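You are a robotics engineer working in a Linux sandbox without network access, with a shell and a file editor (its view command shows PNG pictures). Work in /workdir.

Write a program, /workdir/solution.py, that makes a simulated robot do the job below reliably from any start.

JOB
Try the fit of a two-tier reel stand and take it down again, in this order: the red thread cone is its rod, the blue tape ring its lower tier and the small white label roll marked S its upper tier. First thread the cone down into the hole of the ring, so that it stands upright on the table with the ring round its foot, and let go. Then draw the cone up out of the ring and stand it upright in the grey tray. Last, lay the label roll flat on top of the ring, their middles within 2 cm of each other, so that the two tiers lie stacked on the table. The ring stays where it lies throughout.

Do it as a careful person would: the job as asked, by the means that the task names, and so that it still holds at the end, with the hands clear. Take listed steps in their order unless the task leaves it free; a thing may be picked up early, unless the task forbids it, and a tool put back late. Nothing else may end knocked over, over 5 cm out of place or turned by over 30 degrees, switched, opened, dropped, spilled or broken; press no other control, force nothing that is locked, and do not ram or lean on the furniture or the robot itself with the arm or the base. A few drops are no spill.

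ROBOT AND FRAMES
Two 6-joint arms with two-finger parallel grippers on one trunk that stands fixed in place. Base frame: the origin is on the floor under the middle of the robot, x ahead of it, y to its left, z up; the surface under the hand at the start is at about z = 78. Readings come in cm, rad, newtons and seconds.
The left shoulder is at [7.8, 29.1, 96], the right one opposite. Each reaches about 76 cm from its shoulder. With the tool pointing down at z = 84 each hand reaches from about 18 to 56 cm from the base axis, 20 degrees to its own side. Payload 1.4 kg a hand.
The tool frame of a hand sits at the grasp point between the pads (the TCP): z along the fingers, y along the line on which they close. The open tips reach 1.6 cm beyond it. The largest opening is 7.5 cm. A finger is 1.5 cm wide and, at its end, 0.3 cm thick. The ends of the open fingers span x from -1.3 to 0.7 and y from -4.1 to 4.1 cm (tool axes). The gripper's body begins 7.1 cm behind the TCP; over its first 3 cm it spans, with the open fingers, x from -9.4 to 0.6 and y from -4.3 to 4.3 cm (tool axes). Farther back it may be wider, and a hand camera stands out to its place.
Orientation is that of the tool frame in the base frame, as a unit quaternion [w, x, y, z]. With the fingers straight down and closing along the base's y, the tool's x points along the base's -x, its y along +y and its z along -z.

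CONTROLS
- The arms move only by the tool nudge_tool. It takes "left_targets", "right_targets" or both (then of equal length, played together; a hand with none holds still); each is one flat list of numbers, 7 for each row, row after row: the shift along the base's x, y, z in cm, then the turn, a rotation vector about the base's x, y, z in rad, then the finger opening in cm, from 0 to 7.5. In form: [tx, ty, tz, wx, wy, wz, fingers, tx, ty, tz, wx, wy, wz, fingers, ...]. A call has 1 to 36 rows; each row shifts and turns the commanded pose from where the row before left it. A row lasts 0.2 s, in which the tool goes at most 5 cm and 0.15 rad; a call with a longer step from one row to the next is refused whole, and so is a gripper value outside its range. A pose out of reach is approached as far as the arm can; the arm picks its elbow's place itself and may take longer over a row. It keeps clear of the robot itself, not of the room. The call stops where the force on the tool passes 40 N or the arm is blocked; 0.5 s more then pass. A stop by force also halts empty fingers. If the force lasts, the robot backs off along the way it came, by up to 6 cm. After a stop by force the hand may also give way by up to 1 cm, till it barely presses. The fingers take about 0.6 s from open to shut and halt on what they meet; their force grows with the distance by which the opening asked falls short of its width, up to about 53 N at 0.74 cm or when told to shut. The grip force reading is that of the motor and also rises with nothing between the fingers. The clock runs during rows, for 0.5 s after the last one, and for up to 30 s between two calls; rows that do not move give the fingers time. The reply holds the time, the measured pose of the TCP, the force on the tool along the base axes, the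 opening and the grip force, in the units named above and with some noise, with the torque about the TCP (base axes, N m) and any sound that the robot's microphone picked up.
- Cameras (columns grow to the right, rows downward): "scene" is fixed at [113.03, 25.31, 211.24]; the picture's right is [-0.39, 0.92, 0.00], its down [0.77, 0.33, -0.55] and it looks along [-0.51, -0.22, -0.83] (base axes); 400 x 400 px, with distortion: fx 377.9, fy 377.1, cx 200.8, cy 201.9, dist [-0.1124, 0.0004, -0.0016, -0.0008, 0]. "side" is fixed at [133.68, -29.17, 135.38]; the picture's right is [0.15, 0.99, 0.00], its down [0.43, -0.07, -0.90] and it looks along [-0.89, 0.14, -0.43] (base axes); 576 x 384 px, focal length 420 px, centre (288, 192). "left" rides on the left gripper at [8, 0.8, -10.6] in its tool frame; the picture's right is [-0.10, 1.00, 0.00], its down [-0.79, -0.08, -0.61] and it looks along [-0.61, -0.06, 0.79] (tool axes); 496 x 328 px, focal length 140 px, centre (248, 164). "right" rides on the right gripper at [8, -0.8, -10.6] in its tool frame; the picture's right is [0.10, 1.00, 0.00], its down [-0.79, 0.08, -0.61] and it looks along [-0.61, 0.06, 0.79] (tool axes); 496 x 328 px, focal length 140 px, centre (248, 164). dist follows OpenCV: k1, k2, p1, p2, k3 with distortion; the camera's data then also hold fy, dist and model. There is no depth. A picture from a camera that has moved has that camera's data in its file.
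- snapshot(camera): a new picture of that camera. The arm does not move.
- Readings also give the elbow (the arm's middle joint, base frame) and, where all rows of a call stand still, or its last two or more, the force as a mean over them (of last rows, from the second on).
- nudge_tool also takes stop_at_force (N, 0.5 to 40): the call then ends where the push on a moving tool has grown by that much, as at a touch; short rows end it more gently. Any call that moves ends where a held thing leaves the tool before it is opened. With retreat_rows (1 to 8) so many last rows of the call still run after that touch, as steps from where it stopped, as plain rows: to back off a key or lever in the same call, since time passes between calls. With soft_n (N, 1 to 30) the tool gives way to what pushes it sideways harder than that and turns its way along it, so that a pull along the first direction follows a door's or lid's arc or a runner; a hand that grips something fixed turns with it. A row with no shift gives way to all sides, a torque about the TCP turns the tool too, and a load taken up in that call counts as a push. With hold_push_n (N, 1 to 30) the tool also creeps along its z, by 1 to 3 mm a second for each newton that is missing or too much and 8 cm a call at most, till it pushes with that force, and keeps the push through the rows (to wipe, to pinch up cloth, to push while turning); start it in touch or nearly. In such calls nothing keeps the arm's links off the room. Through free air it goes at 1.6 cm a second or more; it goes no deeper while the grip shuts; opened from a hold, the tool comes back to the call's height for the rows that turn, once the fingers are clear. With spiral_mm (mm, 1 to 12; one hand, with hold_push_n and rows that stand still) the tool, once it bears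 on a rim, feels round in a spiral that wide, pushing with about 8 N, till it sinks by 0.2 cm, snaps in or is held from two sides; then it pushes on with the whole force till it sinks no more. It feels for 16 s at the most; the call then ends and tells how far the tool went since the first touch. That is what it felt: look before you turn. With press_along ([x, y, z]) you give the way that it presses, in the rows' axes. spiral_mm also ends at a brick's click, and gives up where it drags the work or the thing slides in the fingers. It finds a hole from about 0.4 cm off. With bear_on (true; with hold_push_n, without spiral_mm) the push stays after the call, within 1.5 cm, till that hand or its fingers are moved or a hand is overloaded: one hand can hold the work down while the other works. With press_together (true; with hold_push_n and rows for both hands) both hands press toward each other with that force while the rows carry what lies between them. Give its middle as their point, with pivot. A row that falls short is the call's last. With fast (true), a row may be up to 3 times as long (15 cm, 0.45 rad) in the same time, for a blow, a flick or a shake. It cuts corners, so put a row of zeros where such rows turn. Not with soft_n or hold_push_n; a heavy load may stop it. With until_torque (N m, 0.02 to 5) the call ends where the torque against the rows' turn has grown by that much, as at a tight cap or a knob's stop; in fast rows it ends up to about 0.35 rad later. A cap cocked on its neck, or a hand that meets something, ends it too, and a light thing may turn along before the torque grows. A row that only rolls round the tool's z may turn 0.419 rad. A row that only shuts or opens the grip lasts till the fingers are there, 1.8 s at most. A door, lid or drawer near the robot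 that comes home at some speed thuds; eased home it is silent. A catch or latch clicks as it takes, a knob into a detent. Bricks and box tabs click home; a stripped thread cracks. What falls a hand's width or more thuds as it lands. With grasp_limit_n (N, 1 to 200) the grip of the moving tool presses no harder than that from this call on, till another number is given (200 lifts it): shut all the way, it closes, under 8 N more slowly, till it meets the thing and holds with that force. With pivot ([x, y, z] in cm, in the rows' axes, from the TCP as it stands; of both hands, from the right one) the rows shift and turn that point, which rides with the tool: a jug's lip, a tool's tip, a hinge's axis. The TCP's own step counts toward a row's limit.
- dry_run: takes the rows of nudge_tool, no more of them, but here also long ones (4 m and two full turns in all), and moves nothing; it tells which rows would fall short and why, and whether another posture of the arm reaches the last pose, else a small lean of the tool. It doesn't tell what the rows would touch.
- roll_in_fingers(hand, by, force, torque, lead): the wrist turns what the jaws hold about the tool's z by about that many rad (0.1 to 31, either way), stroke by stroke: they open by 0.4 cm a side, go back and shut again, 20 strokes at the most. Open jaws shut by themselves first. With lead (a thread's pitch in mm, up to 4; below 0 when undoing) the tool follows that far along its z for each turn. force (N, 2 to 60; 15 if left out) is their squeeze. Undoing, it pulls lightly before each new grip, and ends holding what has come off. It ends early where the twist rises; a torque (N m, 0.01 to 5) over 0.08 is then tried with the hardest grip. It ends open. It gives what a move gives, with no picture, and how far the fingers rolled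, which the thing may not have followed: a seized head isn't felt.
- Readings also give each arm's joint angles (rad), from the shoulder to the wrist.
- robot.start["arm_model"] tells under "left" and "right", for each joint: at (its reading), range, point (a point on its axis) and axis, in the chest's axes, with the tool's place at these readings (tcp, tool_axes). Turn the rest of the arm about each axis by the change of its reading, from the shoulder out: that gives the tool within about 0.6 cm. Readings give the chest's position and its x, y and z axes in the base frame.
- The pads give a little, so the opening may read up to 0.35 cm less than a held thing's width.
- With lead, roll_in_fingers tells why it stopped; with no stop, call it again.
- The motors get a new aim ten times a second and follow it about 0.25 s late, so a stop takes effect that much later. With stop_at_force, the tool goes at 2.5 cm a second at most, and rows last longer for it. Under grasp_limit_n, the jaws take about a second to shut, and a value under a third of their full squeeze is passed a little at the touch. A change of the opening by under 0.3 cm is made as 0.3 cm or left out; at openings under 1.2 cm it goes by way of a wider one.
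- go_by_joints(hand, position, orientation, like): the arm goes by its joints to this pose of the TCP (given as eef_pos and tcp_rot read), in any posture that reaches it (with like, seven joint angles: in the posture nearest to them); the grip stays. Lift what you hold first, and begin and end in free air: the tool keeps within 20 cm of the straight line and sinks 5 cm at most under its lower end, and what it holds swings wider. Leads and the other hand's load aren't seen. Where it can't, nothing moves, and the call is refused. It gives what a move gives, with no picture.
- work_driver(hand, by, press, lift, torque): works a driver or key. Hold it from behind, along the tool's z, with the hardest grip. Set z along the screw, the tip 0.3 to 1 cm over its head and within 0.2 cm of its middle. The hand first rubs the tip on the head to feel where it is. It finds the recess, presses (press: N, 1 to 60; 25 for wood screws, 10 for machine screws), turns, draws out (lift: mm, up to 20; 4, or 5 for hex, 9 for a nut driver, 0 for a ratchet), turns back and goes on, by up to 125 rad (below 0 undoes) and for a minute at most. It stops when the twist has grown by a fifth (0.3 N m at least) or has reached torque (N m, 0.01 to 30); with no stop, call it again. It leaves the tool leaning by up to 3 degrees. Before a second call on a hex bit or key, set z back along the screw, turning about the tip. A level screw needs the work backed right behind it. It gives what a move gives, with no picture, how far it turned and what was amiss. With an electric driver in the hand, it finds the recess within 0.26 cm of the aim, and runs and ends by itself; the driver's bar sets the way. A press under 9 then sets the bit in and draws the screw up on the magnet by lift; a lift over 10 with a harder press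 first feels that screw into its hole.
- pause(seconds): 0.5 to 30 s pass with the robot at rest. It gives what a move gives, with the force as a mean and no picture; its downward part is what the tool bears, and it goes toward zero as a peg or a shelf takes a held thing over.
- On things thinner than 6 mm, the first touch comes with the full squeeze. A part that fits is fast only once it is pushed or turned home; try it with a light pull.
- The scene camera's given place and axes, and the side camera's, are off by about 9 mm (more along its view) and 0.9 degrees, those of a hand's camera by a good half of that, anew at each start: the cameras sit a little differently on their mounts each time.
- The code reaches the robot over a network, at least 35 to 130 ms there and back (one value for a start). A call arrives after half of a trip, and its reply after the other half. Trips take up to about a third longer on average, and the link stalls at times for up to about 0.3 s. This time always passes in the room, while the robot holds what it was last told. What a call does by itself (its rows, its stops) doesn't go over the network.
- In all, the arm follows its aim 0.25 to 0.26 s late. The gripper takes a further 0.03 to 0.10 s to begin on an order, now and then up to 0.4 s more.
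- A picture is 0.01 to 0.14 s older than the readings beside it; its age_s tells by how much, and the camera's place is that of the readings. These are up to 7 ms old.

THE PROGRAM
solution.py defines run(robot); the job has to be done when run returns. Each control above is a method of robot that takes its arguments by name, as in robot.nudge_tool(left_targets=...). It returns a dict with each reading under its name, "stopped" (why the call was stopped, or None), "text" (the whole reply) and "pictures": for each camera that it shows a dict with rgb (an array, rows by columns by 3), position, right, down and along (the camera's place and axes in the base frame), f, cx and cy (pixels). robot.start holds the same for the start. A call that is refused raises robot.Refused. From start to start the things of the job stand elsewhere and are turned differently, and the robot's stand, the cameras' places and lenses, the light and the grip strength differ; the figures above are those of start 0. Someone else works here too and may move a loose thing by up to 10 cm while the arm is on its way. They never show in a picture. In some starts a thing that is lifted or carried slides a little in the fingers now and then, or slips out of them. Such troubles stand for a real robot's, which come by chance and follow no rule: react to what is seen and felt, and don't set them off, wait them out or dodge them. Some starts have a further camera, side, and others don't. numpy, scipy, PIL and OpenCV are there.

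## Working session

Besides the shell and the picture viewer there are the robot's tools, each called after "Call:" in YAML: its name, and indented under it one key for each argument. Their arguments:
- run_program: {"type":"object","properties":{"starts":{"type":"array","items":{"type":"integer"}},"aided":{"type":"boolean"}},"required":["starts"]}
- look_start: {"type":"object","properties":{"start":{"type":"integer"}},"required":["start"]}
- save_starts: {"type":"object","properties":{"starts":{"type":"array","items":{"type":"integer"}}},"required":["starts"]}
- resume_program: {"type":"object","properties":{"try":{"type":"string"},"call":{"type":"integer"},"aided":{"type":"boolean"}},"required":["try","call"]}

Start 0 reads:
time_s: 0.0
left_eef_pos: [29.35, 15.6, 99.48]
left_tcp_rot: [0.0, 0.002, 1.0, -0.004]
left_wrist_force: [0.0, 0.6, -0.2]
left_wrist_torque: [-0.01, 0.02, 0.02]
left_gripper_width: 7.5
left_grasp_force: 0.0
left_joint angles: [0.475, 0.152, 0.0, 1.604, 1.382, 1.564, 0.471]
left_elbow: [11.31, 27.28, 122.1]
right_eef_pos: [30.97, -12.69, 99.51]
right_tcp_rot: [0.004, -0.002, 1.0, -0.001]
right_wrist_force: [1.0, -0.3, 0.6]
right_wrist_torque: [0.02, 0.02, -0.02]
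right_gripper_width: 7.5
right_grasp_force: 0.1
right_joint angles: [0.536, 0.26, 0.0, 1.47, 1.405, 1.576, 0.532]
right_elbow: [13.51, -25.5, 121.5]
chest position: [0.01, -0.01, 96.0]
chest axes: [[1.0, -0.0002, 0.0], [0.0002, 1.0, 0.0], [0.0, 0.0, 1.0]]
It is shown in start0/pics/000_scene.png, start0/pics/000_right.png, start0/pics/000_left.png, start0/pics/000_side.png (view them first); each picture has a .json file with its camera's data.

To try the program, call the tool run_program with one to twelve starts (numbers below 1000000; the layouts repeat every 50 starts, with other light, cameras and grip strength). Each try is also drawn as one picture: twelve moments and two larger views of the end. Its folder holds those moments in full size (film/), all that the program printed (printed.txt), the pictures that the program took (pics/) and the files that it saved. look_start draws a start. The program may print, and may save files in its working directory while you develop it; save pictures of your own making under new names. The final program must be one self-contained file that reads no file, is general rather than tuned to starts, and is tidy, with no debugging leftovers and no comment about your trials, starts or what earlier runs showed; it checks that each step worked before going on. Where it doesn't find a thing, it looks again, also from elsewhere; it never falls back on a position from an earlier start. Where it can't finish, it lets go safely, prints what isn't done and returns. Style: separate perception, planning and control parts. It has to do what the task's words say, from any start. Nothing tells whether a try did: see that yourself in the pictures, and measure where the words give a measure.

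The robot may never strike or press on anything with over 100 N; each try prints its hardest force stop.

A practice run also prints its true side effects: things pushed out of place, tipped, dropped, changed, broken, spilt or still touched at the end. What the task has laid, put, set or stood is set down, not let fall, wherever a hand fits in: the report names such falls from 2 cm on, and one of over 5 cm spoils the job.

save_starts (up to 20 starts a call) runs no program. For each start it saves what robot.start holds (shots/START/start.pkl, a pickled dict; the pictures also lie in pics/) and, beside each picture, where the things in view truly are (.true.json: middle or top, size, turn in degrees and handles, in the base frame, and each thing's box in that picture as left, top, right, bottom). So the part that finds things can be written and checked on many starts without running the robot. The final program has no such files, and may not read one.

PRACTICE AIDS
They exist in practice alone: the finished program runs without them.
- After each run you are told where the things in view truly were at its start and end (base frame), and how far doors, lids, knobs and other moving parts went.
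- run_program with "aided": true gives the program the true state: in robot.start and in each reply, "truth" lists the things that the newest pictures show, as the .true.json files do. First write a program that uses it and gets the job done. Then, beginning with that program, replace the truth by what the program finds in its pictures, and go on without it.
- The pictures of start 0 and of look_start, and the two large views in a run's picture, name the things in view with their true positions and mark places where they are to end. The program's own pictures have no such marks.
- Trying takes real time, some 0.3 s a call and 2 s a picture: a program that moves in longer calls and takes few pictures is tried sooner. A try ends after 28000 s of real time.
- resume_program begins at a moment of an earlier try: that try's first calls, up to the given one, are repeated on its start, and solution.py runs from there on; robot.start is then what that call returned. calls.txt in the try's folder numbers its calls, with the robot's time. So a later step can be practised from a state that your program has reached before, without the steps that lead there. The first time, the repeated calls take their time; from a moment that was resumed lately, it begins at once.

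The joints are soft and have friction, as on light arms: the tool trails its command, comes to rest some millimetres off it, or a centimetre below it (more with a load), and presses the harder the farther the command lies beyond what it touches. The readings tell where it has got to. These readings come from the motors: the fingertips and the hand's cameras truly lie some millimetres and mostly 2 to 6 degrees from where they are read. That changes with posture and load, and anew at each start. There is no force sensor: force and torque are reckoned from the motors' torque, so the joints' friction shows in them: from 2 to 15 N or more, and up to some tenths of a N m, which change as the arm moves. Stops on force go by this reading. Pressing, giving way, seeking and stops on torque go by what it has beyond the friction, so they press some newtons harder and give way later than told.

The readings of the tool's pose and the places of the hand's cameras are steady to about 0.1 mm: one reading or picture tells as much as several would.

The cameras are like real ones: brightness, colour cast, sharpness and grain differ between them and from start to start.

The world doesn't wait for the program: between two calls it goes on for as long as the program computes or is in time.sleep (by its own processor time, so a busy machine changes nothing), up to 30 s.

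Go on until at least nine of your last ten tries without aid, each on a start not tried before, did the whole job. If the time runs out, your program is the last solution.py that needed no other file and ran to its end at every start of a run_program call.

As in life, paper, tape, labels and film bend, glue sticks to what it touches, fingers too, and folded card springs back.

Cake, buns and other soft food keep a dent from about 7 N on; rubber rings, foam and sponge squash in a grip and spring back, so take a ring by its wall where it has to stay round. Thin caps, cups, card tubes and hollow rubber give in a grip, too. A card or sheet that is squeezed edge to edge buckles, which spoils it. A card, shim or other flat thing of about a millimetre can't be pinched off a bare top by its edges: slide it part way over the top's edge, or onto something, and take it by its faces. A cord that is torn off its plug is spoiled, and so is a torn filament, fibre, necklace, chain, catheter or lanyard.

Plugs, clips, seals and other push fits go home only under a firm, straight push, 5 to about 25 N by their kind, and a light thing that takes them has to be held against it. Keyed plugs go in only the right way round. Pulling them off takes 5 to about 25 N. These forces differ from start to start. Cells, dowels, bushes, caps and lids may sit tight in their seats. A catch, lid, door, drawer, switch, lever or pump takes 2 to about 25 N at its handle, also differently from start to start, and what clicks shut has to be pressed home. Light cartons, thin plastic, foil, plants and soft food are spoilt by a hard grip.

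```bash
cd /workdir; ls -laR . | head -50; for f in start0/pics/*.json; do echo $f; cat $f; echo; done; nproc; python3 -c "import cv2, scipy, numpy; print(cv2.__version__, scipy.__version__, numpy.__version__)"; pip list 2>/dev/null
```

```text
.:
total 16
drwxr-xr-x  4 agent agent 4096 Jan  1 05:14 .
drwxr-xr-x 22 root  root  4096 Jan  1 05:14 ..
drwxr-xr-x  2 agent agent 4096 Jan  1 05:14 pics
drwxr-xr-x  3 agent agent 4096 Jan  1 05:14 start0

./pics:
total 8
drwxr-xr-x 2 agent agent 4096 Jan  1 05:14 .
drwxr-xr-x 4 agent agent 4096 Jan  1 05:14 ..

./start0:
total 12
drwxr-xr-x 3 agent agent 4096 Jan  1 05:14 .
drwxr-xr-x 4 agent agent 4096 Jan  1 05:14 ..
drwxr-xr-x 2 agent agent 4096 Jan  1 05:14 pics

./start0/pics:
total 1116
drwxr-xr-x 2 agent agent   4096 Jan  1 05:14 .
drwxr-xr-x 3 agent agent   4096 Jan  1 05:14 ..
-rw-r--r-- 1 agent agent    196 Jan  1  1970 000_left.json
-rw-r--r-- 1 agent agent 272696 Jan  1  1970 000_left.png
-rw-r--r-- 1 agent agent    195 Jan  1  1970 000_right.json
-rw-r--r-- 1 agent agent 278018 Jan  1  1970 000_right.png
-rw-r--r-- 1 agent agent    276 Jan  1  1970 000_scene.json
-rw-r--r-- 1 agent agent 251240 Jan  1  1970 000_scene.png
-rw-r--r-- 1 agent agent    196 Jan  1  1970 000_side.json
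-rw-r--r-- 1 agent agent 310237 Jan  1  1970 000_side.png
start0/pics/000_left.json
{"position": [21.4, 16.52, 110.07], "right": [0.1016, 0.9948, -0.0059], "down": [0.7866, -0.0767, 0.6127], "along": [0.609, -0.0669, -0.7903], "f": 140.5, "cx": 248.0, "cy": 164.0, "age_s": 0.051}
start0/pics/000_right.json
{"position": [22.9, -13.53, 110.02], "right": [-0.1015, 0.9948, 0.0004], "down": [0.7812, 0.0794, 0.6191], "along": [0.616, 0.0631, -0.7853], "f": 140.5, "cx": 248.0, "cy": 164.0, "age_s": 0.049}
start0/pics/000_scene.json
{"position": [113.03, 25.31, 211.24], "right": [-0.3943, 0.919, 0.0], "down": [0.7661, 0.3287, -0.5524], "along": [-0.5076, -0.2178, -0.8336], "f": 377.9, "cx": 200.8, "cy": 201.9, "fy": 377.1, "dist": [-0.1124, 0.0004, -0.0016, -0.0008, 0], "model": "radial", "age_s": 0.074}
start0/pics/000_side.json
{"position": [133.68, -29.17, 135.38], "right": [0.1535, 0.9881, 0.0], "down": [0.4252, -0.0661, -0.9027], "along": [-0.892, 0.1386, -0.4303], "f": 419.6, "cx": 288.0, "cy": 192.0, "age_s": 0.095}
2
4.12.0 1.16.1 2.3.5
```

View /workdir/start0/pics/000_scene.png

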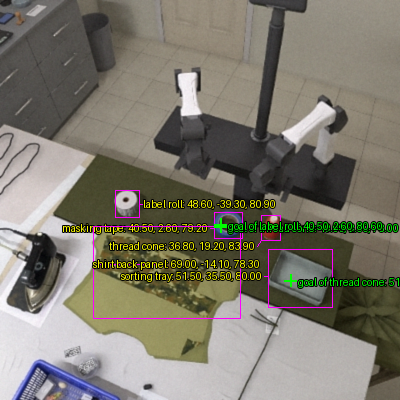

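View /workdir/start0/pics/000_right.png

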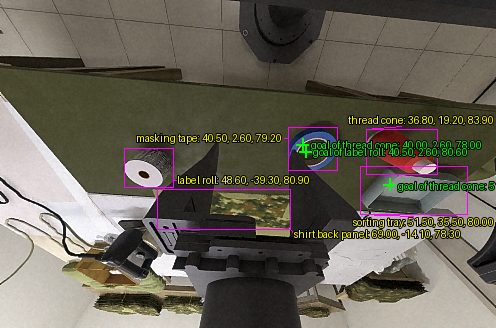

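View /workdir/start0/pics/000_left.png

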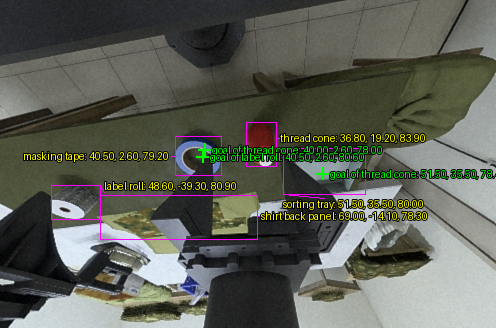

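View /workdir/start0/pics/000_side.png

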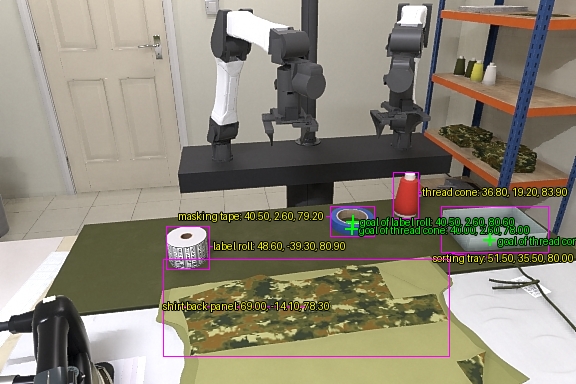

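Call:
save_starts:
  starts: [0,1,2,3,4,5,6,7,8,9,10,11,12,13,14,15,16,17,18,19]

```text
shots/0: start.pkl, pics/000_scene.true.json, pics/000_right.true.json, pics/000_left.true.json, pics/000_side.true.json
shots/1: start.pkl, pics/000_scene.true.json, pics/000_right.true.json, pics/000_left.true.json, pics/000_side.true.json
shots/2: start.pkl, pics/000_scene.true.json, pics/000_right.true.json, pics/000_left.true.json, pics/000_side.true.json
shots/3: start.pkl, pics/000_scene.true.json, pics/000_right.true.json, pics/000_left.true.json, pics/000_side.true.json
shots/4: start.pkl, pics/000_scene.true.json, pics/000_right.true.json, pics/000_left.true.json, pics/000_side.true.json
shots/5: start.pkl, pics/000_scene.true.json, pics/000_right.true.json, pics/000_left.true.json, pics/000_side.true.json
shots/6: start.pkl, pics/000_scene.true.json, pics/000_right.true.json, pics/000_left.true.json, pics/000_side.true.json
shots/7: start.pkl, pics/000_scene.true.json, pics/000_right.true.json, pics/000_left.true.json, pics/000_side.true.json
shots/8: start.pkl, pics/000_scene.true.json, pics/000_right.true.json, pics/000_left.true.json, pics/000_side.true.json
shots/9: start.pkl, pics/000_scene.true.json, pics/000_right.true.json, pics/000_left.true.json, pics/000_side.true.json
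shots/10: start.pkl, pics/000_scene.true.json, pics/000_right.true.json, pics/000_left.true.json, pics/000_side.true.json
shots/11: start.pkl, pics/000_scene.true.json, pics/000_right.true.json, pics/000_left.true.json, pics/000_side.true.json
shots/12: start.pkl, pics/000_scene.true.json, pics/000_right.true.json, pics/000_left.true.json, pics/000_side.true.json
shots/13: start.pkl, pics/000_scene.true.json, pics/000_right.true.json, pics/000_left.true.json, pics/000_side.true.json
shots/14: start.pkl, pics/000_scene.true.json, pics/000_right.true.json, pics/000_left.true.json, pics/000_side.true.json
shots/15: start.pkl, pics/000_scene.true.json, pics/000_right.true.json, pics/000_left.true.json, pics/000_side.true.json
shots/16: start.pkl, pics/000_scene.true.json, pics/000_right.true.json, pics/000_left.true.json, pics/000_side.true.json
shots/17: start.pkl, pics/000_scene.true.json, pics/000_right.true.json, pics/000_left.true.json, pics/000_side.true.json
shots/18: start.pkl, pics/000_scene.true.json, pics/000_right.true.json, pics/000_left.true.json, pics/000_side.true.json
shots/19: start.pkl, pics/000_scene.true.json, pics/000_right.true.json, pics/000_left.true.json, pics/000_side.true.json
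```

```bash
cd /workdir; ls -R shots/0 shots/1; cat shots/0/pics/000_scene.true.json; echo; cat shots/0/pics/000_left.true.json; python3 -c "
import pickle
d=pickle.load(open('shots/0/start.pkl','rb'))
for k,v in d.items():
    if k=='pictures':
        for c,p in v.items(): print(c,{a:(b if a!='rgb' else b.shape) for a,b in p.items()})
    else: print(k,repr(v))
"
```

```text
shots/0:
pics
start.pkl

shots/0/pics:
000_left.json
000_left.png
000_left.true.json
000_right.json
000_right.png
000_right.true.json
000_scene.json
000_scene.png
000_scene.true.json
000_side.json
000_side.png
000_side.true.json

shots/1:
pics
start.pkl

shots/1/pics:
000_left.json
000_left.png
000_left.true.json
000_right.json
000_right.png
000_right.true.json
000_scene.json
000_scene.png
000_scene.true.json
000_side.json
000_side.png
000_side.true.json
{"time_s": 0.0, "things": [{"name": "thread cone", "centre": [36.8, 19.2, 83.9], "size": [6.8, 6.8, 11.8], "yaw": 40.0, "tilt": 0, "foot_top_z": [78.0, 89.8], "box": [261, 215, 280, 240]}, {"name": "olive table leaf", "top": [41.5, -8.0, 78.0], "size": [118.0, 25.6], "yaw": -90.0}, {"name": "label tray", "top": [51.5, 35.5, 78.4], "size": [19.4, 13.4], "yaw": 87.0}, {"name": "label roll", "centre": [48.6, -39.3, 80.9], "size": [8.9, 9.0, 5.8], "yaw": -61.0, "tilt": 0, "foot_top_z": [78.0, 83.8], "box": [115, 190, 139, 217]}, {"name": "masking tape", "centre": [40.5, 2.6, 79.2], "size": [11.2, 11.2, 2.5], "yaw": -90.0, "tilt": 0, "foot_top_z": [78.0, 80.5], "box": [214, 212, 242, 238]}, {"name": "sorting tray", "centre": [51.5, 35.5, 80.0], "size": [20.0, 14.0, 4.0], "yaw": 87.0, "tilt": 0, "foot_top_z": [78.0, 82.0], "box": [268, 249, 332, 307]}, {"name": "shirt back panel", "centre": [69.0, -14.1, 78.3], "corners": [[78.9, -37.7, 78.2], [78.5, 9.9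, 78.3], [59.4, 14.8, 78.3], [60.0, -42.5, 78.2]], "top_z": 78.7, "own_corners": [[59.4, 14.8, 78.3], [60.0, -42.5, 78.2], [63.8, -40.6, 78.4], [71.1, 2.0, 78.5]], "lies_open": 0.57, "box": [93, 226, 240, 318]}]}
{"time_s": 0.0, "things": [{"name": "thread cone", "centre": [36.8, 19.2, 83.9], "size": [6.8, 6.8, 11.8], "yaw": 40.0, "tilt": 0, "foot_top_z": [78.0, 89.8], "box": [246, 122, 276, 166]}, {"name": "olive table leaf", "top": [41.5, -8.0, 78.0], "size": [118.0, 25.6], "yaw": -90.0}, {"name": "label tray", "top": [51.5, 35.5, 78.4], "size": [19.4, 13.4], "yaw": 87.0}, {"name": "label roll", "centre": [48.6, -39.3, 80.9], "size": [8.9, 9.0, 5.8], "yaw": -61.0, "tilt": 0, "foot_top_z": [78.0, 83.8], "box": [51, 185, 100, 219]}, {"name": "masking tape", "centre": [40.5, 2.6, 79.2], "size": [11.2, 11.2, 2.5], "yaw": -90.0, "tilt": 0, "foot_top_z": [78.0, 80.5], "box": [175, 136, 221, 175]}, {"name": "sorting tray", "centre": [51.5, 35.5, 80.0], "size": [20.0, 14.0, 4.0], "yaw": 87.0, "tilt": 0, "foot_top_z": [78.0, 82.0], "box": [283, 148, 365, 194]}, {"name": "shirt back panel", "centre": [69.0, -14.1, 78.3], "corners": [[78.9, -37.7, 78.2], [78.5, 9.9, 78.3], [59.4, 14.8, 78.3], [60.0, -42.5, 78.2]], "top_z": 78.7, "own_corners": [[59.4, 14.8, 78.3], [60.0, -42.5, 78.2], [63.8, -40.6, 78.4], [71.1, 2.0, 78.5]], "lies_open": 0.57, "box": [100, 195, 257, 239]}]}stopped None
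text 'time_s: 0.0\nleft_eef_pos: [29.35, 15.6, 99.48]\nleft_tcp_rot: [0.0, 0.002, 1.0, -0.004]\nleft_wrist_force: [0.0, 0.6, -0.2]\nleft_wrist_torque: [-0.01, 0.02, 0.02]\nleft_gripper_width: 7.5\nleft_grasp_force: 0.0\nleft_joint angles: [0.475, 0.152, 0.0, 1.604, 1.382, 1.564, 0.471]\nleft_elbow: [11.31, 27.28, 122.1]\nright_eef_pos: [30.97, -12.69, 99.51]\nright_tcp_rot: [0.004, -0.002, 1.0, -0.001]\nright_wrist_force: [1.0, -0.3, 0.6]\nright_wrist_torque: [0.02, 0.02, -0.02]\nright_gripper_width: 7.5\nright_grasp_force: 0.1\nright_joint angles: [0.536, 0.26, 0.0, 1.47, 1.405, 1.576, 0.532]\nright_elbow: [13.51, -25.5, 121.5]\nchest position: [0.01, -0.01, 96.0]\nchest axes: [[1.0, -0.0002, 0.0], [0.0002, 1.0, 0.0], [0.0, 0.0, 1.0]]'
time_s 0.0
left_eef_pos [29.35, 15.6, 99.48]
left_tcp_rot [0.0, 0.002, 1.0, -0.004]
left_wrist_force [0.0, 0.6, -0.2]
left_wrist_torque [-0.01, 0.02, 0.02]
left_gripper_width 7.5
left_grasp_force 0.0
left_joint angles [0.475, 0.152, 0.0, 1.604, 1.382, 1.564, 0.471]
left_elbow [11.31, 27.28, 122.1]
right_eef_pos [30.97, -12.69, 99.51]
right_tcp_rot [0.004, -0.002, 1.0, -0.001]
right_wrist_force [1.0, -0.3, 0.6]
right_wrist_torque [0.02, 0.02, -0.02]
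right_gripper_width 7.5
right_grasp_force 0.1
right_joint angles [0.536, 0.26, 0.0, 1.47, 1.405, 1.576, 0.532]
right_elbow [13.51, -25.5, 121.5]
chest position [0.01, -0.01, 96.0]
chest axes [[1.0, -0.0002, 0.0], [0.0002, 1.0, 0.0], [0.0, 0.0, 1.0]]
scene {'position': array([113.03,  25.31, 211.24]), 'right': array([-0.3943,  0.919 ,  0.    ]), 'down': array([ 0.7661,  0.3287, -0.5524]), 'along': array([-0.5076, -0.2178, -0.8336]), 'f': 377.9, 'cx': 200.8, 'cy': 201.9, 'fy': 377.1, 'dist': array([-0.1124,  0.0004, -0.0016, -0.0008,  0.    ]), 'model': 'radial', 'age_s': 0.074, 'rgb': (400, 400, 3)}
right {'position': array([ 22.9 , -13.53, 110.02]), 'right': array([-1.015e-01,  9.948e-01,  4.000e-04]), 'down': array([0.7812, 0.0794, 0.6191]), 'along': array([ 0.616 ,  0.0631, -0.7853]), 'f': 140.5, 'cx': 248.0, 'cy': 164.0, 'age_s': 0.049, 'rgb': (328, 496, 3)}
left {'position': array([ 21.4 ,  16.52, 110.07]), 'right': array([ 0.1016,  0.9948, -0.0059]), 'down': array([ 0.7866, -0.0767,  0.6127]), 'along': array([ 0.609 , -0.0669, -0.7903]), 'f': 140.5, 'cx': 248.0, 'cy': 164.0, 'age_s': 0.051, 'rgb': (328, 496, 3)}
side {'position': array([133.68, -29.17, 135.38]), 'right': array([0.1535, 0.9881, 0.    ]), 'down': array([ 0.4252, -0.0661, -0.9027]), 'along': array([-0.892 ,  0.1386, -0.4303]), 'f': 419.6, 'cx': 288.0, 'cy': 192.0, 'age_s': 0.095, 'rgb': (384, 576, 3)}
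arm_model {'left': {'at': [0.47543, 0.15115, 0.0, 1.60413, 1.38195, 1.56382, 0.47194], 'range': [[-2.58309, 3.01942], [-1.53589, 2.05949], [0.0, 0.0], [0.03491, 3.05433], [-1.53589, 1.53589], [0.03491, 3.10669], [-2.05949, 2.05949]], 'point': [[6.0, 30.0, -4.09], [7.78, 29.08, 0.0], [7.78, 29.08, 0.0], [11.31, 27.26, 26.1], [33.7, 15.73, 27.5], [37.24, 13.91, 20.12], [33.73, 15.69, 16.57]], 'axis': [[0.0, 0.0, -1.0], [0.4578, 0.8891, 0.0], [0.0, 0.0, 0.0], [0.4578, 0.8891, 0.0], [0.4578, 0.8891, 0.0], [0.8891, -0.4578, 0.0044], [-0.0007, 0.0082, 1.0]], 'slides': [False, False, False, False, False, False, False], 'tcp': [29.34, 15.6, 3.47], 'tool_axes': [[-1.0, 0.0036, -0.0008], [0.0036, 1.0, -0.0082], [0.0007, -0.0082, -1.0]]}, 'right': {'at': [0.53617, 0.2597, 0.0, 1.47009, 1.40464, 1.57603, 0.53198], 'range': [[-2.58309, 3.01942], [-1.53589, 2.05949], [0.0, 0.0], [0.03491, 3.05433], [-1.53589, 1.53589], [0.03491, 3.10669], [-2.05949, 2.05949]], 'point': [[6.0, -30.0, -4.09], [7.72, -28.98, 0.0], [7.72, -28.98, 0.0], [13.55, -25.51, 25.51], [35.16, -12.67, 27.56], [38.6, -10.63, 20.19], [35.24, -12.65, 16.63]], 'axis': [[0.0, 0.0, 1.0], [-0.5109, 0.8596, 0.0], [0.0, 0.0, 0.0], [-0.5109, 0.8596, 0.0], [-0.5109, 0.8596, 0.0], [-0.8596, -0.5109, -0.0072], [0.0089, -0.0009, -1.0]], 'slides': [False, False, False, False, False, False, False], 'tcp': [30.95, -12.68, 3.49], 'tool_axes': [[-1.0, -0.0043, -0.0089], [-0.0042, 1.0, -0.0009], [0.0089, -0.0009, -1.0]]}}
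```

Call:
save_starts:
  starts: [20,21,22,23,24,25,26,27,28,29]

```text
shots/20: start.pkl, pics/000_scene.true.json, pics/000_right.true.json, pics/000_left.true.json, pics/000_side.true.json
shots/21: start.pkl, pics/000_scene.true.json, pics/000_right.true.json, pics/000_left.true.json, pics/000_side.true.json
shots/22: start.pkl, pics/000_scene.true.json, pics/000_right.true.json, pics/000_left.true.json, pics/000_side.true.json
shots/23: start.pkl, pics/000_scene.true.json, pics/000_right.true.json, pics/000_left.true.json, pics/000_side.true.json
shots/24: start.pkl, pics/000_scene.true.json, pics/000_right.true.json, pics/000_left.true.json, pics/000_side.true.json
shots/25: start.pkl, pics/000_scene.true.json, pics/000_right.true.json, pics/000_left.true.json, pics/000_side.true.json
shots/26: start.pkl, pics/000_scene.true.json, pics/000_right.true.json, pics/000_left.true.json, pics/000_side.true.json
shots/27: start.pkl, pics/000_scene.true.json, pics/000_right.true.json, pics/000_left.true.json, pics/000_side.true.json
shots/28: start.pkl, pics/000_scene.true.json, pics/000_right.true.json, pics/000_left.true.json, pics/000_side.true.json
shots/29: start.pkl, pics/000_scene.true.json, pics/000_right.true.json, pics/000_left.true.json, pics/000_side.true.json
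```

```bash
cd /workdir; cat > lst.py <<'E'
import json,glob,pickle,os,sys
for s in sorted(int(x) for x in os.listdir('shots')):
    T={}
    for f in glob.glob(f'shots/{s}/pics/*.true.json'):
        for t in json.load(open(f))['things']: T[t['name']]=t
    d=pickle.load(open(f'shots/{s}/start.pkl','rb'))
    print(s,list(d['pictures']),d['left_eef_pos'],d['right_eef_pos'],d['chest position'])
    for n,t in T.items():
        print('    ',n,t.get('centre',t.get('top')),t.get('size'),t.get('yaw'))
E
python3 lst.py
```

```text
0 ['scene', 'right', 'left', 'side'] [29.35, 15.6, 99.48] [30.97, -12.69, 99.51] [0.01, -0.01, 96.0]
     thread cone [36.8, 19.2, 83.9] [6.8, 6.8, 11.8] 40.0
     olive table leaf [41.5, -8.0, 78.0] [118.0, 25.6] -90.0
     label tray [51.5, 35.5, 78.4] [19.4, 13.4] 87.0
     label roll [48.6, -39.3, 80.9] [8.9, 9.0, 5.8] -61.0
     masking tape [40.5, 2.6, 79.2] [11.2, 11.2, 2.5] -90.0
     sorting tray [51.5, 35.5, 80.0] [20.0, 14.0, 4.0] 87.0
     shirt back panel [69.0, -14.1, 78.3] None None
1 ['scene', 'right', 'left', 'side'] [23.72, 48.03, 102.93] [25.96, -8.97, 102.4] [-0.01, -0.01, 96.0]
     thread cone [42.7, 18.3, 83.9] [6.8, 6.8, 11.8] 44.0
     olive table leaf [51.5, -3.0, 78.0] [118.0, 25.6] -90.0
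     label tray [60.9, 36.9, 78.4] [19.4, 13.4] 18.0
     label roll [52.2, -19.4, 80.9] [8.9, 9.0, 5.8] -22.0
     masking tape [57.9, -1.6, 79.2] [11.2, 11.2, 2.5] -90.0
2 ['scene', 'right', 'left', 'side'] [22.65, 49.8, 99.22] [26.32, -6.88, 99.5] [-0.0, 0.0, 96.01]
     thread cone [48.9, 17.4, 83.9] [6.8, 6.8, 11.8] -85.0
     olive table leaf [51.5, -3.0, 78.0] [118.0, 25.6] -90.0
     label tray [54.7, 35.8, 78.4] [19.4, 13.4] -132.0
     label roll [43.0, -13.0, 80.9] [8.9, 9.0, 5.8] -31.0
     masking tape [48.6, 4.1, 79.2] [11.2, 11.2, 2.5] -90.0
     sorting tray [54.7, 35.8, 80.0] [20.0, 14.0, 4.0] -132.0
3 ['scene', 'right', 'left', 'side'] [24.88, 47.95, 101.3] [26.48, -6.95, 99.52] [0.0, -0.01, 96.01]
     thread cone [39.0, 13.6, 83.9] [6.8, 6.8, 11.8] 15.0
     olive table leaf [46.5, -8.0, 78.0] [118.0, 25.6] -90.0
     label tray [48.8, 31.8, 78.4] [19.4, 13.4] 152.0
     label roll [50.1, -21.3, 80.9] [8.9, 9.0, 5.8] -22.0
     masking tape [45.6, -2.6, 79.2] [11.2, 11.2, 2.5] -90.0
     sorting tray [48.8, 31.8, 80.0] [20.0, 14.0, 4.0] 152.0
4 ['scene', 'right', 'left', 'side'] [29.9, 14.96, 102.48] [25.83, -8.8, 102.91] [0.01, 0.02, 95.99]
     thread cone [53.4, 11.2, 83.9] [6.8, 6.8, 11.8] 168.0
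     olive table leaf [51.5, -8.0, 78.0] [118.0, 25.6] -90.0
     label tray [59.1, 30.8, 78.4] [19.4, 13.4] -24.0
     label roll [58.9, -28.3, 80.9] [8.9, 9.0, 5.8] -136.0
     masking tape [54.5, -4.0, 79.2] [11.2, 11.2, 2.5] -90.0
     sorting tray [59.1, 30.8, 80.0] [20.0, 14.0, 4.0] -24.0
5 ['scene', 'right', 'left', 'side'] [28.4, 17.48, 99.5] [30.93, -12.76, 99.48] [0.01, 0.02, 96.01]
     thread cone [46.3, 8.0, 83.9] [6.8, 6.8, 11.8] -89.0
     olive table leaf [51.5, -8.0, 78.0] [118.0, 25.6] -90.0
     label tray [57.7, 26.3, 78.4] [19.4, 13.4] 89.0
     label roll [52.7, -20.3, 80.9] [8.9, 9.0, 5.8] 164.0
     masking tape [61.1, 6.2, 79.2] [11.2, 11.2, 2.5] -90.0
     sorting tray [57.7, 26.3, 80.0] [20.0, 14.0, 4.0] 89.0
6 ['scene', 'right', 'left', 'side'] [27.3, 44.75, 99.25] [28.93, -16.57, 99.44] [-0.01, 0.01, 96.0]
     thread cone [38.2, 8.0, 83.9] [6.8, 6.8, 11.8] -129.0
     olive table leaf [46.5, -3.0, 78.0] [118.0, 25.6] -90.0
     label tray [52.0, 13.4, 78.4] [19.4, 13.4] -86.0
     label roll [38.0, -23.8, 80.9] [8.9, 9.0, 5.8] -125.0
     masking tape [55.8, -7.1, 79.2] [11.2, 11.2, 2.5] -90.0
     sorting tray [52.0, 13.4, 80.0] [20.0, 14.0, 4.0] -86.0
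7 ['scene', 'right', 'left', 'side'] [25.81, 9.21, 99.43] [30.34, -13.76, 99.5] [0.02, -0.01, 96.0]
     thread cone [46.1, -2.1, 83.9] [6.8, 6.8, 11.8] 12.0
     olive table leaf [51.5, -13.0, 78.0] [118.0, 25.6] -90.0
     label tray [48.4, 21.0, 78.4] [19.4, 13.4] -20.0
     label roll [45.3, -29.3, 80.9] [8.9, 9.0, 5.8] -81.0
     masking tape [60.3, -7.3, 79.2] [11.2, 11.2, 2.5] -90.0
     sorting tray [48.4, 21.0, 80.0] [20.0, 14.0, 4.0] -20.0
8 ['scene', 'right', 'left', 'side'] [30.19, 13.98, 99.49] [29.36, -15.85, 99.47] [-0.01, -0.0, 95.99]
     thread cone [52.7, 6.1, 83.9] [6.8, 6.8, 11.8] -104.0
     olive table leaf [46.5, -13.0, 78.0] [118.0, 25.6] -90.0
     label tray [54.4, 26.7, 78.4] [19.4, 13.4] -106.0
     label roll [37.7, -25.5, 80.9] [8.9, 9.0, 5.8] -92.0
     masking tape [57.0, -7.6, 79.2] [11.2, 11.2, 2.5] -90.0
     sorting tray [54.4, 26.7, 80.0] [20.0, 14.0, 4.0] -106.0
9 ['scene', 'right', 'left', 'side'] [31.34, 11.37, 99.67] [30.86, -12.61, 99.46] [0.01, -0.01, 96.0]
     thread cone [36.3, 4.7, 83.9] [6.8, 6.8, 11.8] -151.0
     olive table leaf [46.5, -8.0, 78.0] [118.0, 25.6] -90.0
     label tray [55.8, 33.4, 78.4] [19.4, 13.4] -33.0
     label roll [48.3, -34.0, 80.9] [8.9, 9.0, 5.8] -170.0
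     masking tape [55.8, -11.2, 79.2] [11.2, 11.2, 2.5] -90.0
     sorting tray [55.8, 33.4, 80.0] [20.0, 14.0, 4.0] -33.0
10 ['scene', 'right', 'left', 'side'] [31.1, 12.07, 99.48] [25.76, -9.14, 99.36] [-0.01, 0.0, 95.99]
     thread cone [41.9, -0.9, 83.9] [6.8, 6.8, 11.8] 107.0
     olive table leaf [51.5, -8.0, 78.0] [118.0, 25.6] -90.0
     label tray [55.0, 31.9, 78.4] [19.4, 13.4] 28.0
     label roll [58.2, -24.6, 80.9] [8.9, 9.0, 5.8] 101.0
     masking tape [53.1, 2.9, 79.2] [11.2, 11.2, 2.5] -90.0
     sorting tray [55.0, 31.9, 80.0] [20.0, 14.0, 4.0] 28.0
11 ['scene', 'right', 'left', 'side'] [30.9, 12.36, 99.5] [31.32, -11.59, 99.45] [-0.0, -0.0, 96.0]
     thread cone [35.5, 4.6, 83.9] [6.8, 6.8, 11.8] -171.0
     olive table leaf [41.5, -13.0, 78.0] [118.0, 25.6] -90.0
     label tray [52.4, 23.6, 78.4] [19.4, 13.4] -174.0
     label roll [44.2, -22.9, 80.9] [8.9, 9.0, 5.8] -6.0
     masking tape [52.2, -3.6, 79.2] [11.2, 11.2, 2.5] -90.0
     sorting tray [52.4, 23.6, 80.0] [20.0, 14.0, 4.0] -174.0
     shirt back panel [69.0, -19.1, 78.3] None None
12 ['scene', 'right', 'left', 'side'] [31.14, 11.72, 99.5] [29.38, -15.48, 99.47] [0.0, -0.01, 96.01]
     thread cone [38.6, 12.2, 83.9] [6.8, 6.8, 11.8] 132.0
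     olive table leaf [46.5, -8.0, 78.0] [118.0, 25.6] -90.0
     label tray [45.3, 30.8, 78.4] [19.4, 13.4] -139.0
     label roll [44.2, -37.5, 80.9] [8.9, 9.0, 5.8] -69.0
     masking tape [42.6, -3.4, 79.2] [11.2, 11.2, 2.5] -90.0
     sorting tray [45.3, 30.8, 80.0] [20.0, 14.0, 4.0] -139.0
13 ['scene', 'right', 'left', 'side'] [26.28, 46.51, 99.21] [29.99, -14.46, 99.44] [0.01, -0.01, 96.01]
     thread cone [45.4, 12.1, 83.9] [6.8, 6.8, 11.8] 137.0
     olive table leaf [51.5, -13.0, 78.0] [118.0, 25.6] -90.0
     label tray [62.2, 30.2, 78.4] [19.4, 13.4] -174.0
     label roll [48.2, -36.7, 80.9] [8.9, 9.0, 5.8] 14.0
     masking tape [58.8, -2.3, 79.2] [11.2, 11.2, 2.5] -90.0
     sorting tray [62.2, 30.2, 80.0] [20.0, 14.0, 4.0] -174.0
14 ['scene', 'right', 'left', 'side'] [31.04, 11.96, 99.48] [28.62, -16.91, 101.69] [0.01, 0.01, 95.99]
     thread cone [36.0, 16.3, 83.9] [6.8, 6.8, 11.8] -87.0
     olive table leaf [41.5, -13.0, 78.0] [118.0, 25.6] -90.0
     label tray [50.0, 17.0, 78.4] [19.4, 13.4] -90.0
     label roll [44.5, -28.6, 80.9] [8.9, 9.0, 5.8] 87.0
     masking tape [44.1, -6.3, 79.2] [11.2, 11.2, 2.5] -90.0
     sorting tray [50.0, 17.0, 80.0] [20.0, 14.0, 4.0] -90.0
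15 ['scene', 'right', 'left', 'side'] [29.78, 15.23, 99.44] [29.59, -15.17, 99.39] [-0.01, 0.0, 96.0]
     thread cone [40.2, -1.8, 83.9] [6.8, 6.8, 11.8] 169.0
     olive table leaf [46.5, -8.0, 78.0] [118.0, 25.6] -90.0
     label tray [55.3, 28.5, 78.4] [19.4, 13.4] -23.0
     label roll [53.0, -17.2, 80.9] [8.9, 9.0, 5.8] -11.0
     masking tape [56.0, -0.5, 79.2] [11.2, 11.2, 2.5] -90.0
     sorting tray [55.3, 28.5, 80.0] [20.0, 14.0, 4.0] -23.0
16 ['scene', 'right', 'left', 'side'] [31.0, 13.43, 102.08] [31.11, -11.74, 99.43] [-0.0, -0.0, 96.02]
     thread cone [39.6, 14.6, 83.9] [6.8, 6.8, 11.8] 16.0
     olive table leaf [46.5, -8.0, 78.0] [118.0, 25.6] -90.0
     label tray [55.1, 34.6, 78.4] [19.4, 13.4] -166.0
     label roll [49.9, -30.3, 80.9] [8.9, 9.0, 5.8] -32.0
     masking tape [41.6, -4.0, 79.2] [11.2, 11.2, 2.5] -90.0
     sorting tray [55.1, 34.6, 80.0] [20.0, 14.0, 4.0] -166.0
17 ['scene', 'right', 'left', 'side'] [29.25, 15.74, 102.91] [26.13, -8.11, 99.45] [-0.01, -0.01, 96.0]
     thread cone [37.5, 4.2, 83.9] [6.8, 6.8, 11.8] 78.0
     olive table leaf [46.5, -3.0, 78.0] [118.0, 25.6] -90.0
     label tray [59.2, 37.3, 78.4] [19.4, 13.4] -98.0
     label roll [48.7, -21.8, 80.9] [8.9, 9.0, 5.8] -93.0
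     masking tape [53.3, 3.0, 79.2] [11.2, 11.2, 2.5] -90.0
     sorting tray [59.2, 37.3, 80.0] [20.0, 14.0, 4.0] -98.0
18 ['scene', 'right', 'left', 'side'] [28.37, 17.39, 99.42] [26.88, -4.27, 99.48] [0.01, -0.01, 96.0]
     thread cone [36.7, 3.9, 83.9] [6.8, 6.8, 11.8] 127.0
     olive table leaf [46.5, -3.0, 78.0] [118.0, 25.6] -90.0
     label tray [58.8, 38.6, 78.4] [19.4, 13.4] -180.0
     label roll [54.6, -14.6, 80.9] [8.9, 9.0, 5.8] 164.0
     masking tape [49.0, 11.5, 79.2] [11.2, 11.2, 2.5] -90.0
     sorting tray [58.8, 38.6, 80.0] [20.0, 14.0, 4.0] -180.0
19 ['scene', 'right', 'left', 'side'] [25.63, 47.26, 99.39] [30.09, -14.51, 99.45] [-0.01, -0.01, 96.0]
     thread cone [47.3, 20.5, 83.9] [6.8, 6.8, 11.8] -175.0
     olive table leaf [56.5, -8.0, 78.0] [118.0, 25.6] -90.0
     label tray [62.6, 28.7, 78.4] [19.4, 13.4] 75.0
     label roll [55.6, -36.9, 80.9] [8.9, 9.0, 5.8] -55.0
     masking tape [48.2, -0.8, 79.2] [11.2, 11.2, 2.5] -90.0
20 ['scene', 'right', 'left', 'side'] [26.97, 4.75, 99.51] [32.17, -22.68, 101.63] [-0.0, -0.01, 96.01]
     thread cone [33.2, 12.2, 83.9] [6.8, 6.8, 11.8] -78.0
     olive table leaf [41.5, -13.0, 78.0] [118.0, 25.6] -90.0
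     label tray [50.0, 17.0, 78.4] [19.4, 13.4] -90.0
     label roll [47.2, -39.2, 80.9] [8.9, 9.0, 5.8] 94.0
     masking tape [42.5, -16.4, 79.2] [11.2, 11.2, 2.5] -90.0
     sorting tray [50.0, 17.0, 80.0] [20.0, 14.0, 4.0] -90.0
     shirt back panel [69.0, -19.1, 78.3] None None
21 ['scene', 'right', 'left', 'side'] [32.97, 21.87, 99.42] [26.42, -6.18, 99.51] [-0.01, 0.0, 96.0]
     thread cone [35.7, 19.6, 83.9] [6.8, 6.8, 11.8] 30.0
     olive table leaf [41.5, -3.0, 78.0] [118.0, 25.6] -90.0
     label tray [50.0, 27.0, 78.4] [19.4, 13.4] -90.0
     label roll [45.5, -8.4, 80.9] [8.9, 9.0, 5.8] -129.0
     masking tape [33.6, 5.3, 79.2] [11.2, 11.2, 2.5] -90.0
     sorting tray [50.0, 27.0, 80.0] [20.0, 14.0, 4.0] -90.0
22 ['scene', 'right', 'left', 'side'] [29.1, 15.93, 101.93] [25.75, -9.38, 102.51] [-0.0, -0.0, 96.01]
     thread cone [41.5, 1.1, 83.9] [6.8, 6.8, 11.8] 89.0
     olive table leaf [46.5, -8.0, 78.0] [118.0, 25.6] -90.0
     label tray [51.4, 26.9, 78.4] [19.4, 13.4] -166.0
     label roll [46.0, -18.9, 80.9] [8.9, 9.0, 5.8] 153.0
     masking tape [56.7, -1.3, 79.2] [11.2, 11.2, 2.5] -90.0
     sorting tray [51.4, 26.9, 80.0] [20.0, 14.0, 4.0] -166.0
23 ['scene', 'right', 'left', 'side'] [23.72, 48.52, 102.95] [26.32, -7.4, 99.48] [-0.0, 0.0, 95.99]
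     thread cone [46.8, 13.2, 83.9] [6.8, 6.8, 11.8] 49.0
     olive table leaf [46.5, -3.0, 78.0] [118.0, 25.6] -90.0
     label tray [44.6, 33.9, 78.4] [19.4, 13.4] -161.0
     label roll [47.2, -17.6, 80.9] [8.9, 9.0, 5.8] -65.0
     masking tape [41.5, 0.1, 79.2] [11.2, 11.2, 2.5] -90.0
     sorting tray [44.6, 33.9, 80.0] [20.0, 14.0, 4.0] -161.0
24 ['scene', 'right', 'left', 'side'] [30.36, 13.75, 99.47] [24.76, -11.18, 103.27] [-0.01, 0.0, 96.01]
     thread cone [38.4, 6.8, 83.9] [6.8, 6.8, 11.8] 30.0
     olive table leaf [46.5, -13.0, 78.0] [118.0, 25.6] -90.0
     label tray [48.2, 24.6, 78.4] [19.4, 13.4] -12.0
     label roll [52.1, -20.4, 80.9] [8.9, 9.0, 5.8] -152.0
     masking tape [51.9, -0.4, 79.2] [11.2, 11.2, 2.5] -90.0
     sorting tray [48.2, 24.6, 80.0] [20.0, 14.0, 4.0] -12.0
25 ['scene', 'right', 'left', 'side'] [28.65, 17.08, 102.84] [26.77, -5.61, 99.45] [0.01, -0.0, 95.99]
     thread cone [36.6, 11.8, 83.9] [6.8, 6.8, 11.8] -148.0
     olive table leaf [46.5, -8.0, 78.0] [118.0, 25.6] -90.0
     label tray [56.6, 31.0, 78.4] [19.4, 13.4] 125.0
     label roll [52.3, -11.7, 80.9] [8.9, 9.0, 5.8] -137.0
     masking tape [56.8, 1.9, 79.2] [11.2, 11.2, 2.5] -90.0
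     sorting tray [56.6, 31.0, 80.0] [20.0, 14.0, 4.0] 125.0
26 ['scene', 'right', 'left', 'side'] [31.08, 12.14, 99.55] [29.33, -15.72, 99.43] [0.02, 0.01, 96.02]
     thread cone [35.4, 1.8, 83.9] [6.8, 6.8, 11.8] -53.0
     olive table leaf [41.5, -8.0, 78.0] [118.0, 25.6] -90.0
     label tray [40.5, 29.9, 78.4] [19.4, 13.4] -38.0
     label roll [51.1, -32.7, 80.9] [8.9, 9.0, 5.8] 6.0
     masking tape [43.8, -11.8, 79.2] [11.2, 11.2, 2.5] -90.0
     sorting tray [40.5, 29.9, 80.0] [20.0, 14.0, 4.0] -38.0
27 ['scene', 'right', 'left', 'side'] [28.21, 43.26, 99.28] [32.53, -22.28, 99.46] [0.0, 0.0, 95.98]
     thread cone [37.7, 3.1, 83.9] [6.8, 6.8, 11.8] -54.0
     olive table leaf [41.5, -13.0, 78.0] [118.0, 25.6] -90.0
     label tray [42.2, 20.2, 78.4] [19.4, 13.4] -1.0
     label roll [51.1, -29.3, 80.9] [8.9, 9.0, 5.8] -110.0
     masking tape [39.4, -11.5, 79.2] [11.2, 11.2, 2.5] -90.0
     sorting tray [42.2, 20.2, 80.0] [20.0, 14.0, 4.0] -1.0
     shirt back panel [69.0, -19.1, 78.3] None None
28 ['scene', 'right', 'left', 'side'] [26.25, 7.25, 99.46] [30.74, -24.63, 99.42] [-0.01, -0.01, 96.01]
     thread cone [38.4, -3.1, 83.9] [6.8, 6.8, 11.8] -106.0
     olive table leaf [41.5, -13.0, 78.0] [118.0, 25.6] -90.0
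     label tray [49.4, 24.9, 78.4] [19.4, 13.4] 79.0
     label roll [40.3, -34.1, 80.9] [8.9, 9.0, 5.8] 131.0
     masking tape [45.6, -15.4, 79.2] [11.2, 11.2, 2.5] -90.0
     sorting tray [49.4, 24.9, 80.0] [20.0, 14.0, 4.0] 79.0
     shirt back panel [69.0, -19.1, 78.3] None None
29 ['scene', 'right', 'left', 'side'] [28.66, 17.46, 102.1] [26.35, -7.45, 99.45] [-0.01, -0.0, 96.0]
     thread cone [57.8, 16.8, 83.9] [6.8, 6.8, 11.8] 125.0
     olive table leaf [51.5, -3.0, 78.0] [118.0, 25.6] -90.0
     label tray [56.1, 39.5, 78.4] [19.4, 13.4] -33.0
     label roll [42.5, -23.9, 80.9] [8.9, 9.0, 5.8] 126.0
     masking tape [49.7, -1.0, 79.2] [11.2, 11.2, 2.5] -90.0
     sorting tray [56.1, 39.5, 80.0] [20.0, 14.0, 4.0] -33.0
```

```bash
cd /workdir; mkdir -p v; cat > mont.py <<'E'
import cv2,sys,numpy as np
def mont(ims,cols,scale=1):
    h=max(i.shape[0] for i in ims);w=max(i.shape[1] for i in ims)
    rows=(len(ims)+cols-1)//cols
    M=np.zeros((rows*h,cols*w,3),np.uint8)
    for k,i in enumerate(ims):
        M[(k//cols)*h:(k//cols)*h+i.shape[0],(k%cols)*w:(k%cols)*w+i.shape[1]]=i
    if scale!=1: M=cv2.resize(M,None,fx=scale,fy=scale,interpolation=cv2.INTER_CUBIC)
    return M
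if __name__=='__main__':
    out,cols,scale=sys.argv[1],int(sys.argv[2]),float(sys.argv[3])
    ims=[]
    for f in sys.argv[4:]:
        i=cv2.imread(f); cv2.putText(i,f[-28:],(3,12),0,0.4,(0,255,255),1); ims.append(i)
    cv2.imwrite(out,mont(ims,cols,scale))
E
python3 mont.py v/a.png 4 1 shots/{0..11}/pics/000_scene.png
python3 mont.py v/b.png 2 1.7 shots/0/pics/000_{side,scene,left,right}.png
```

```text
(no output)
```

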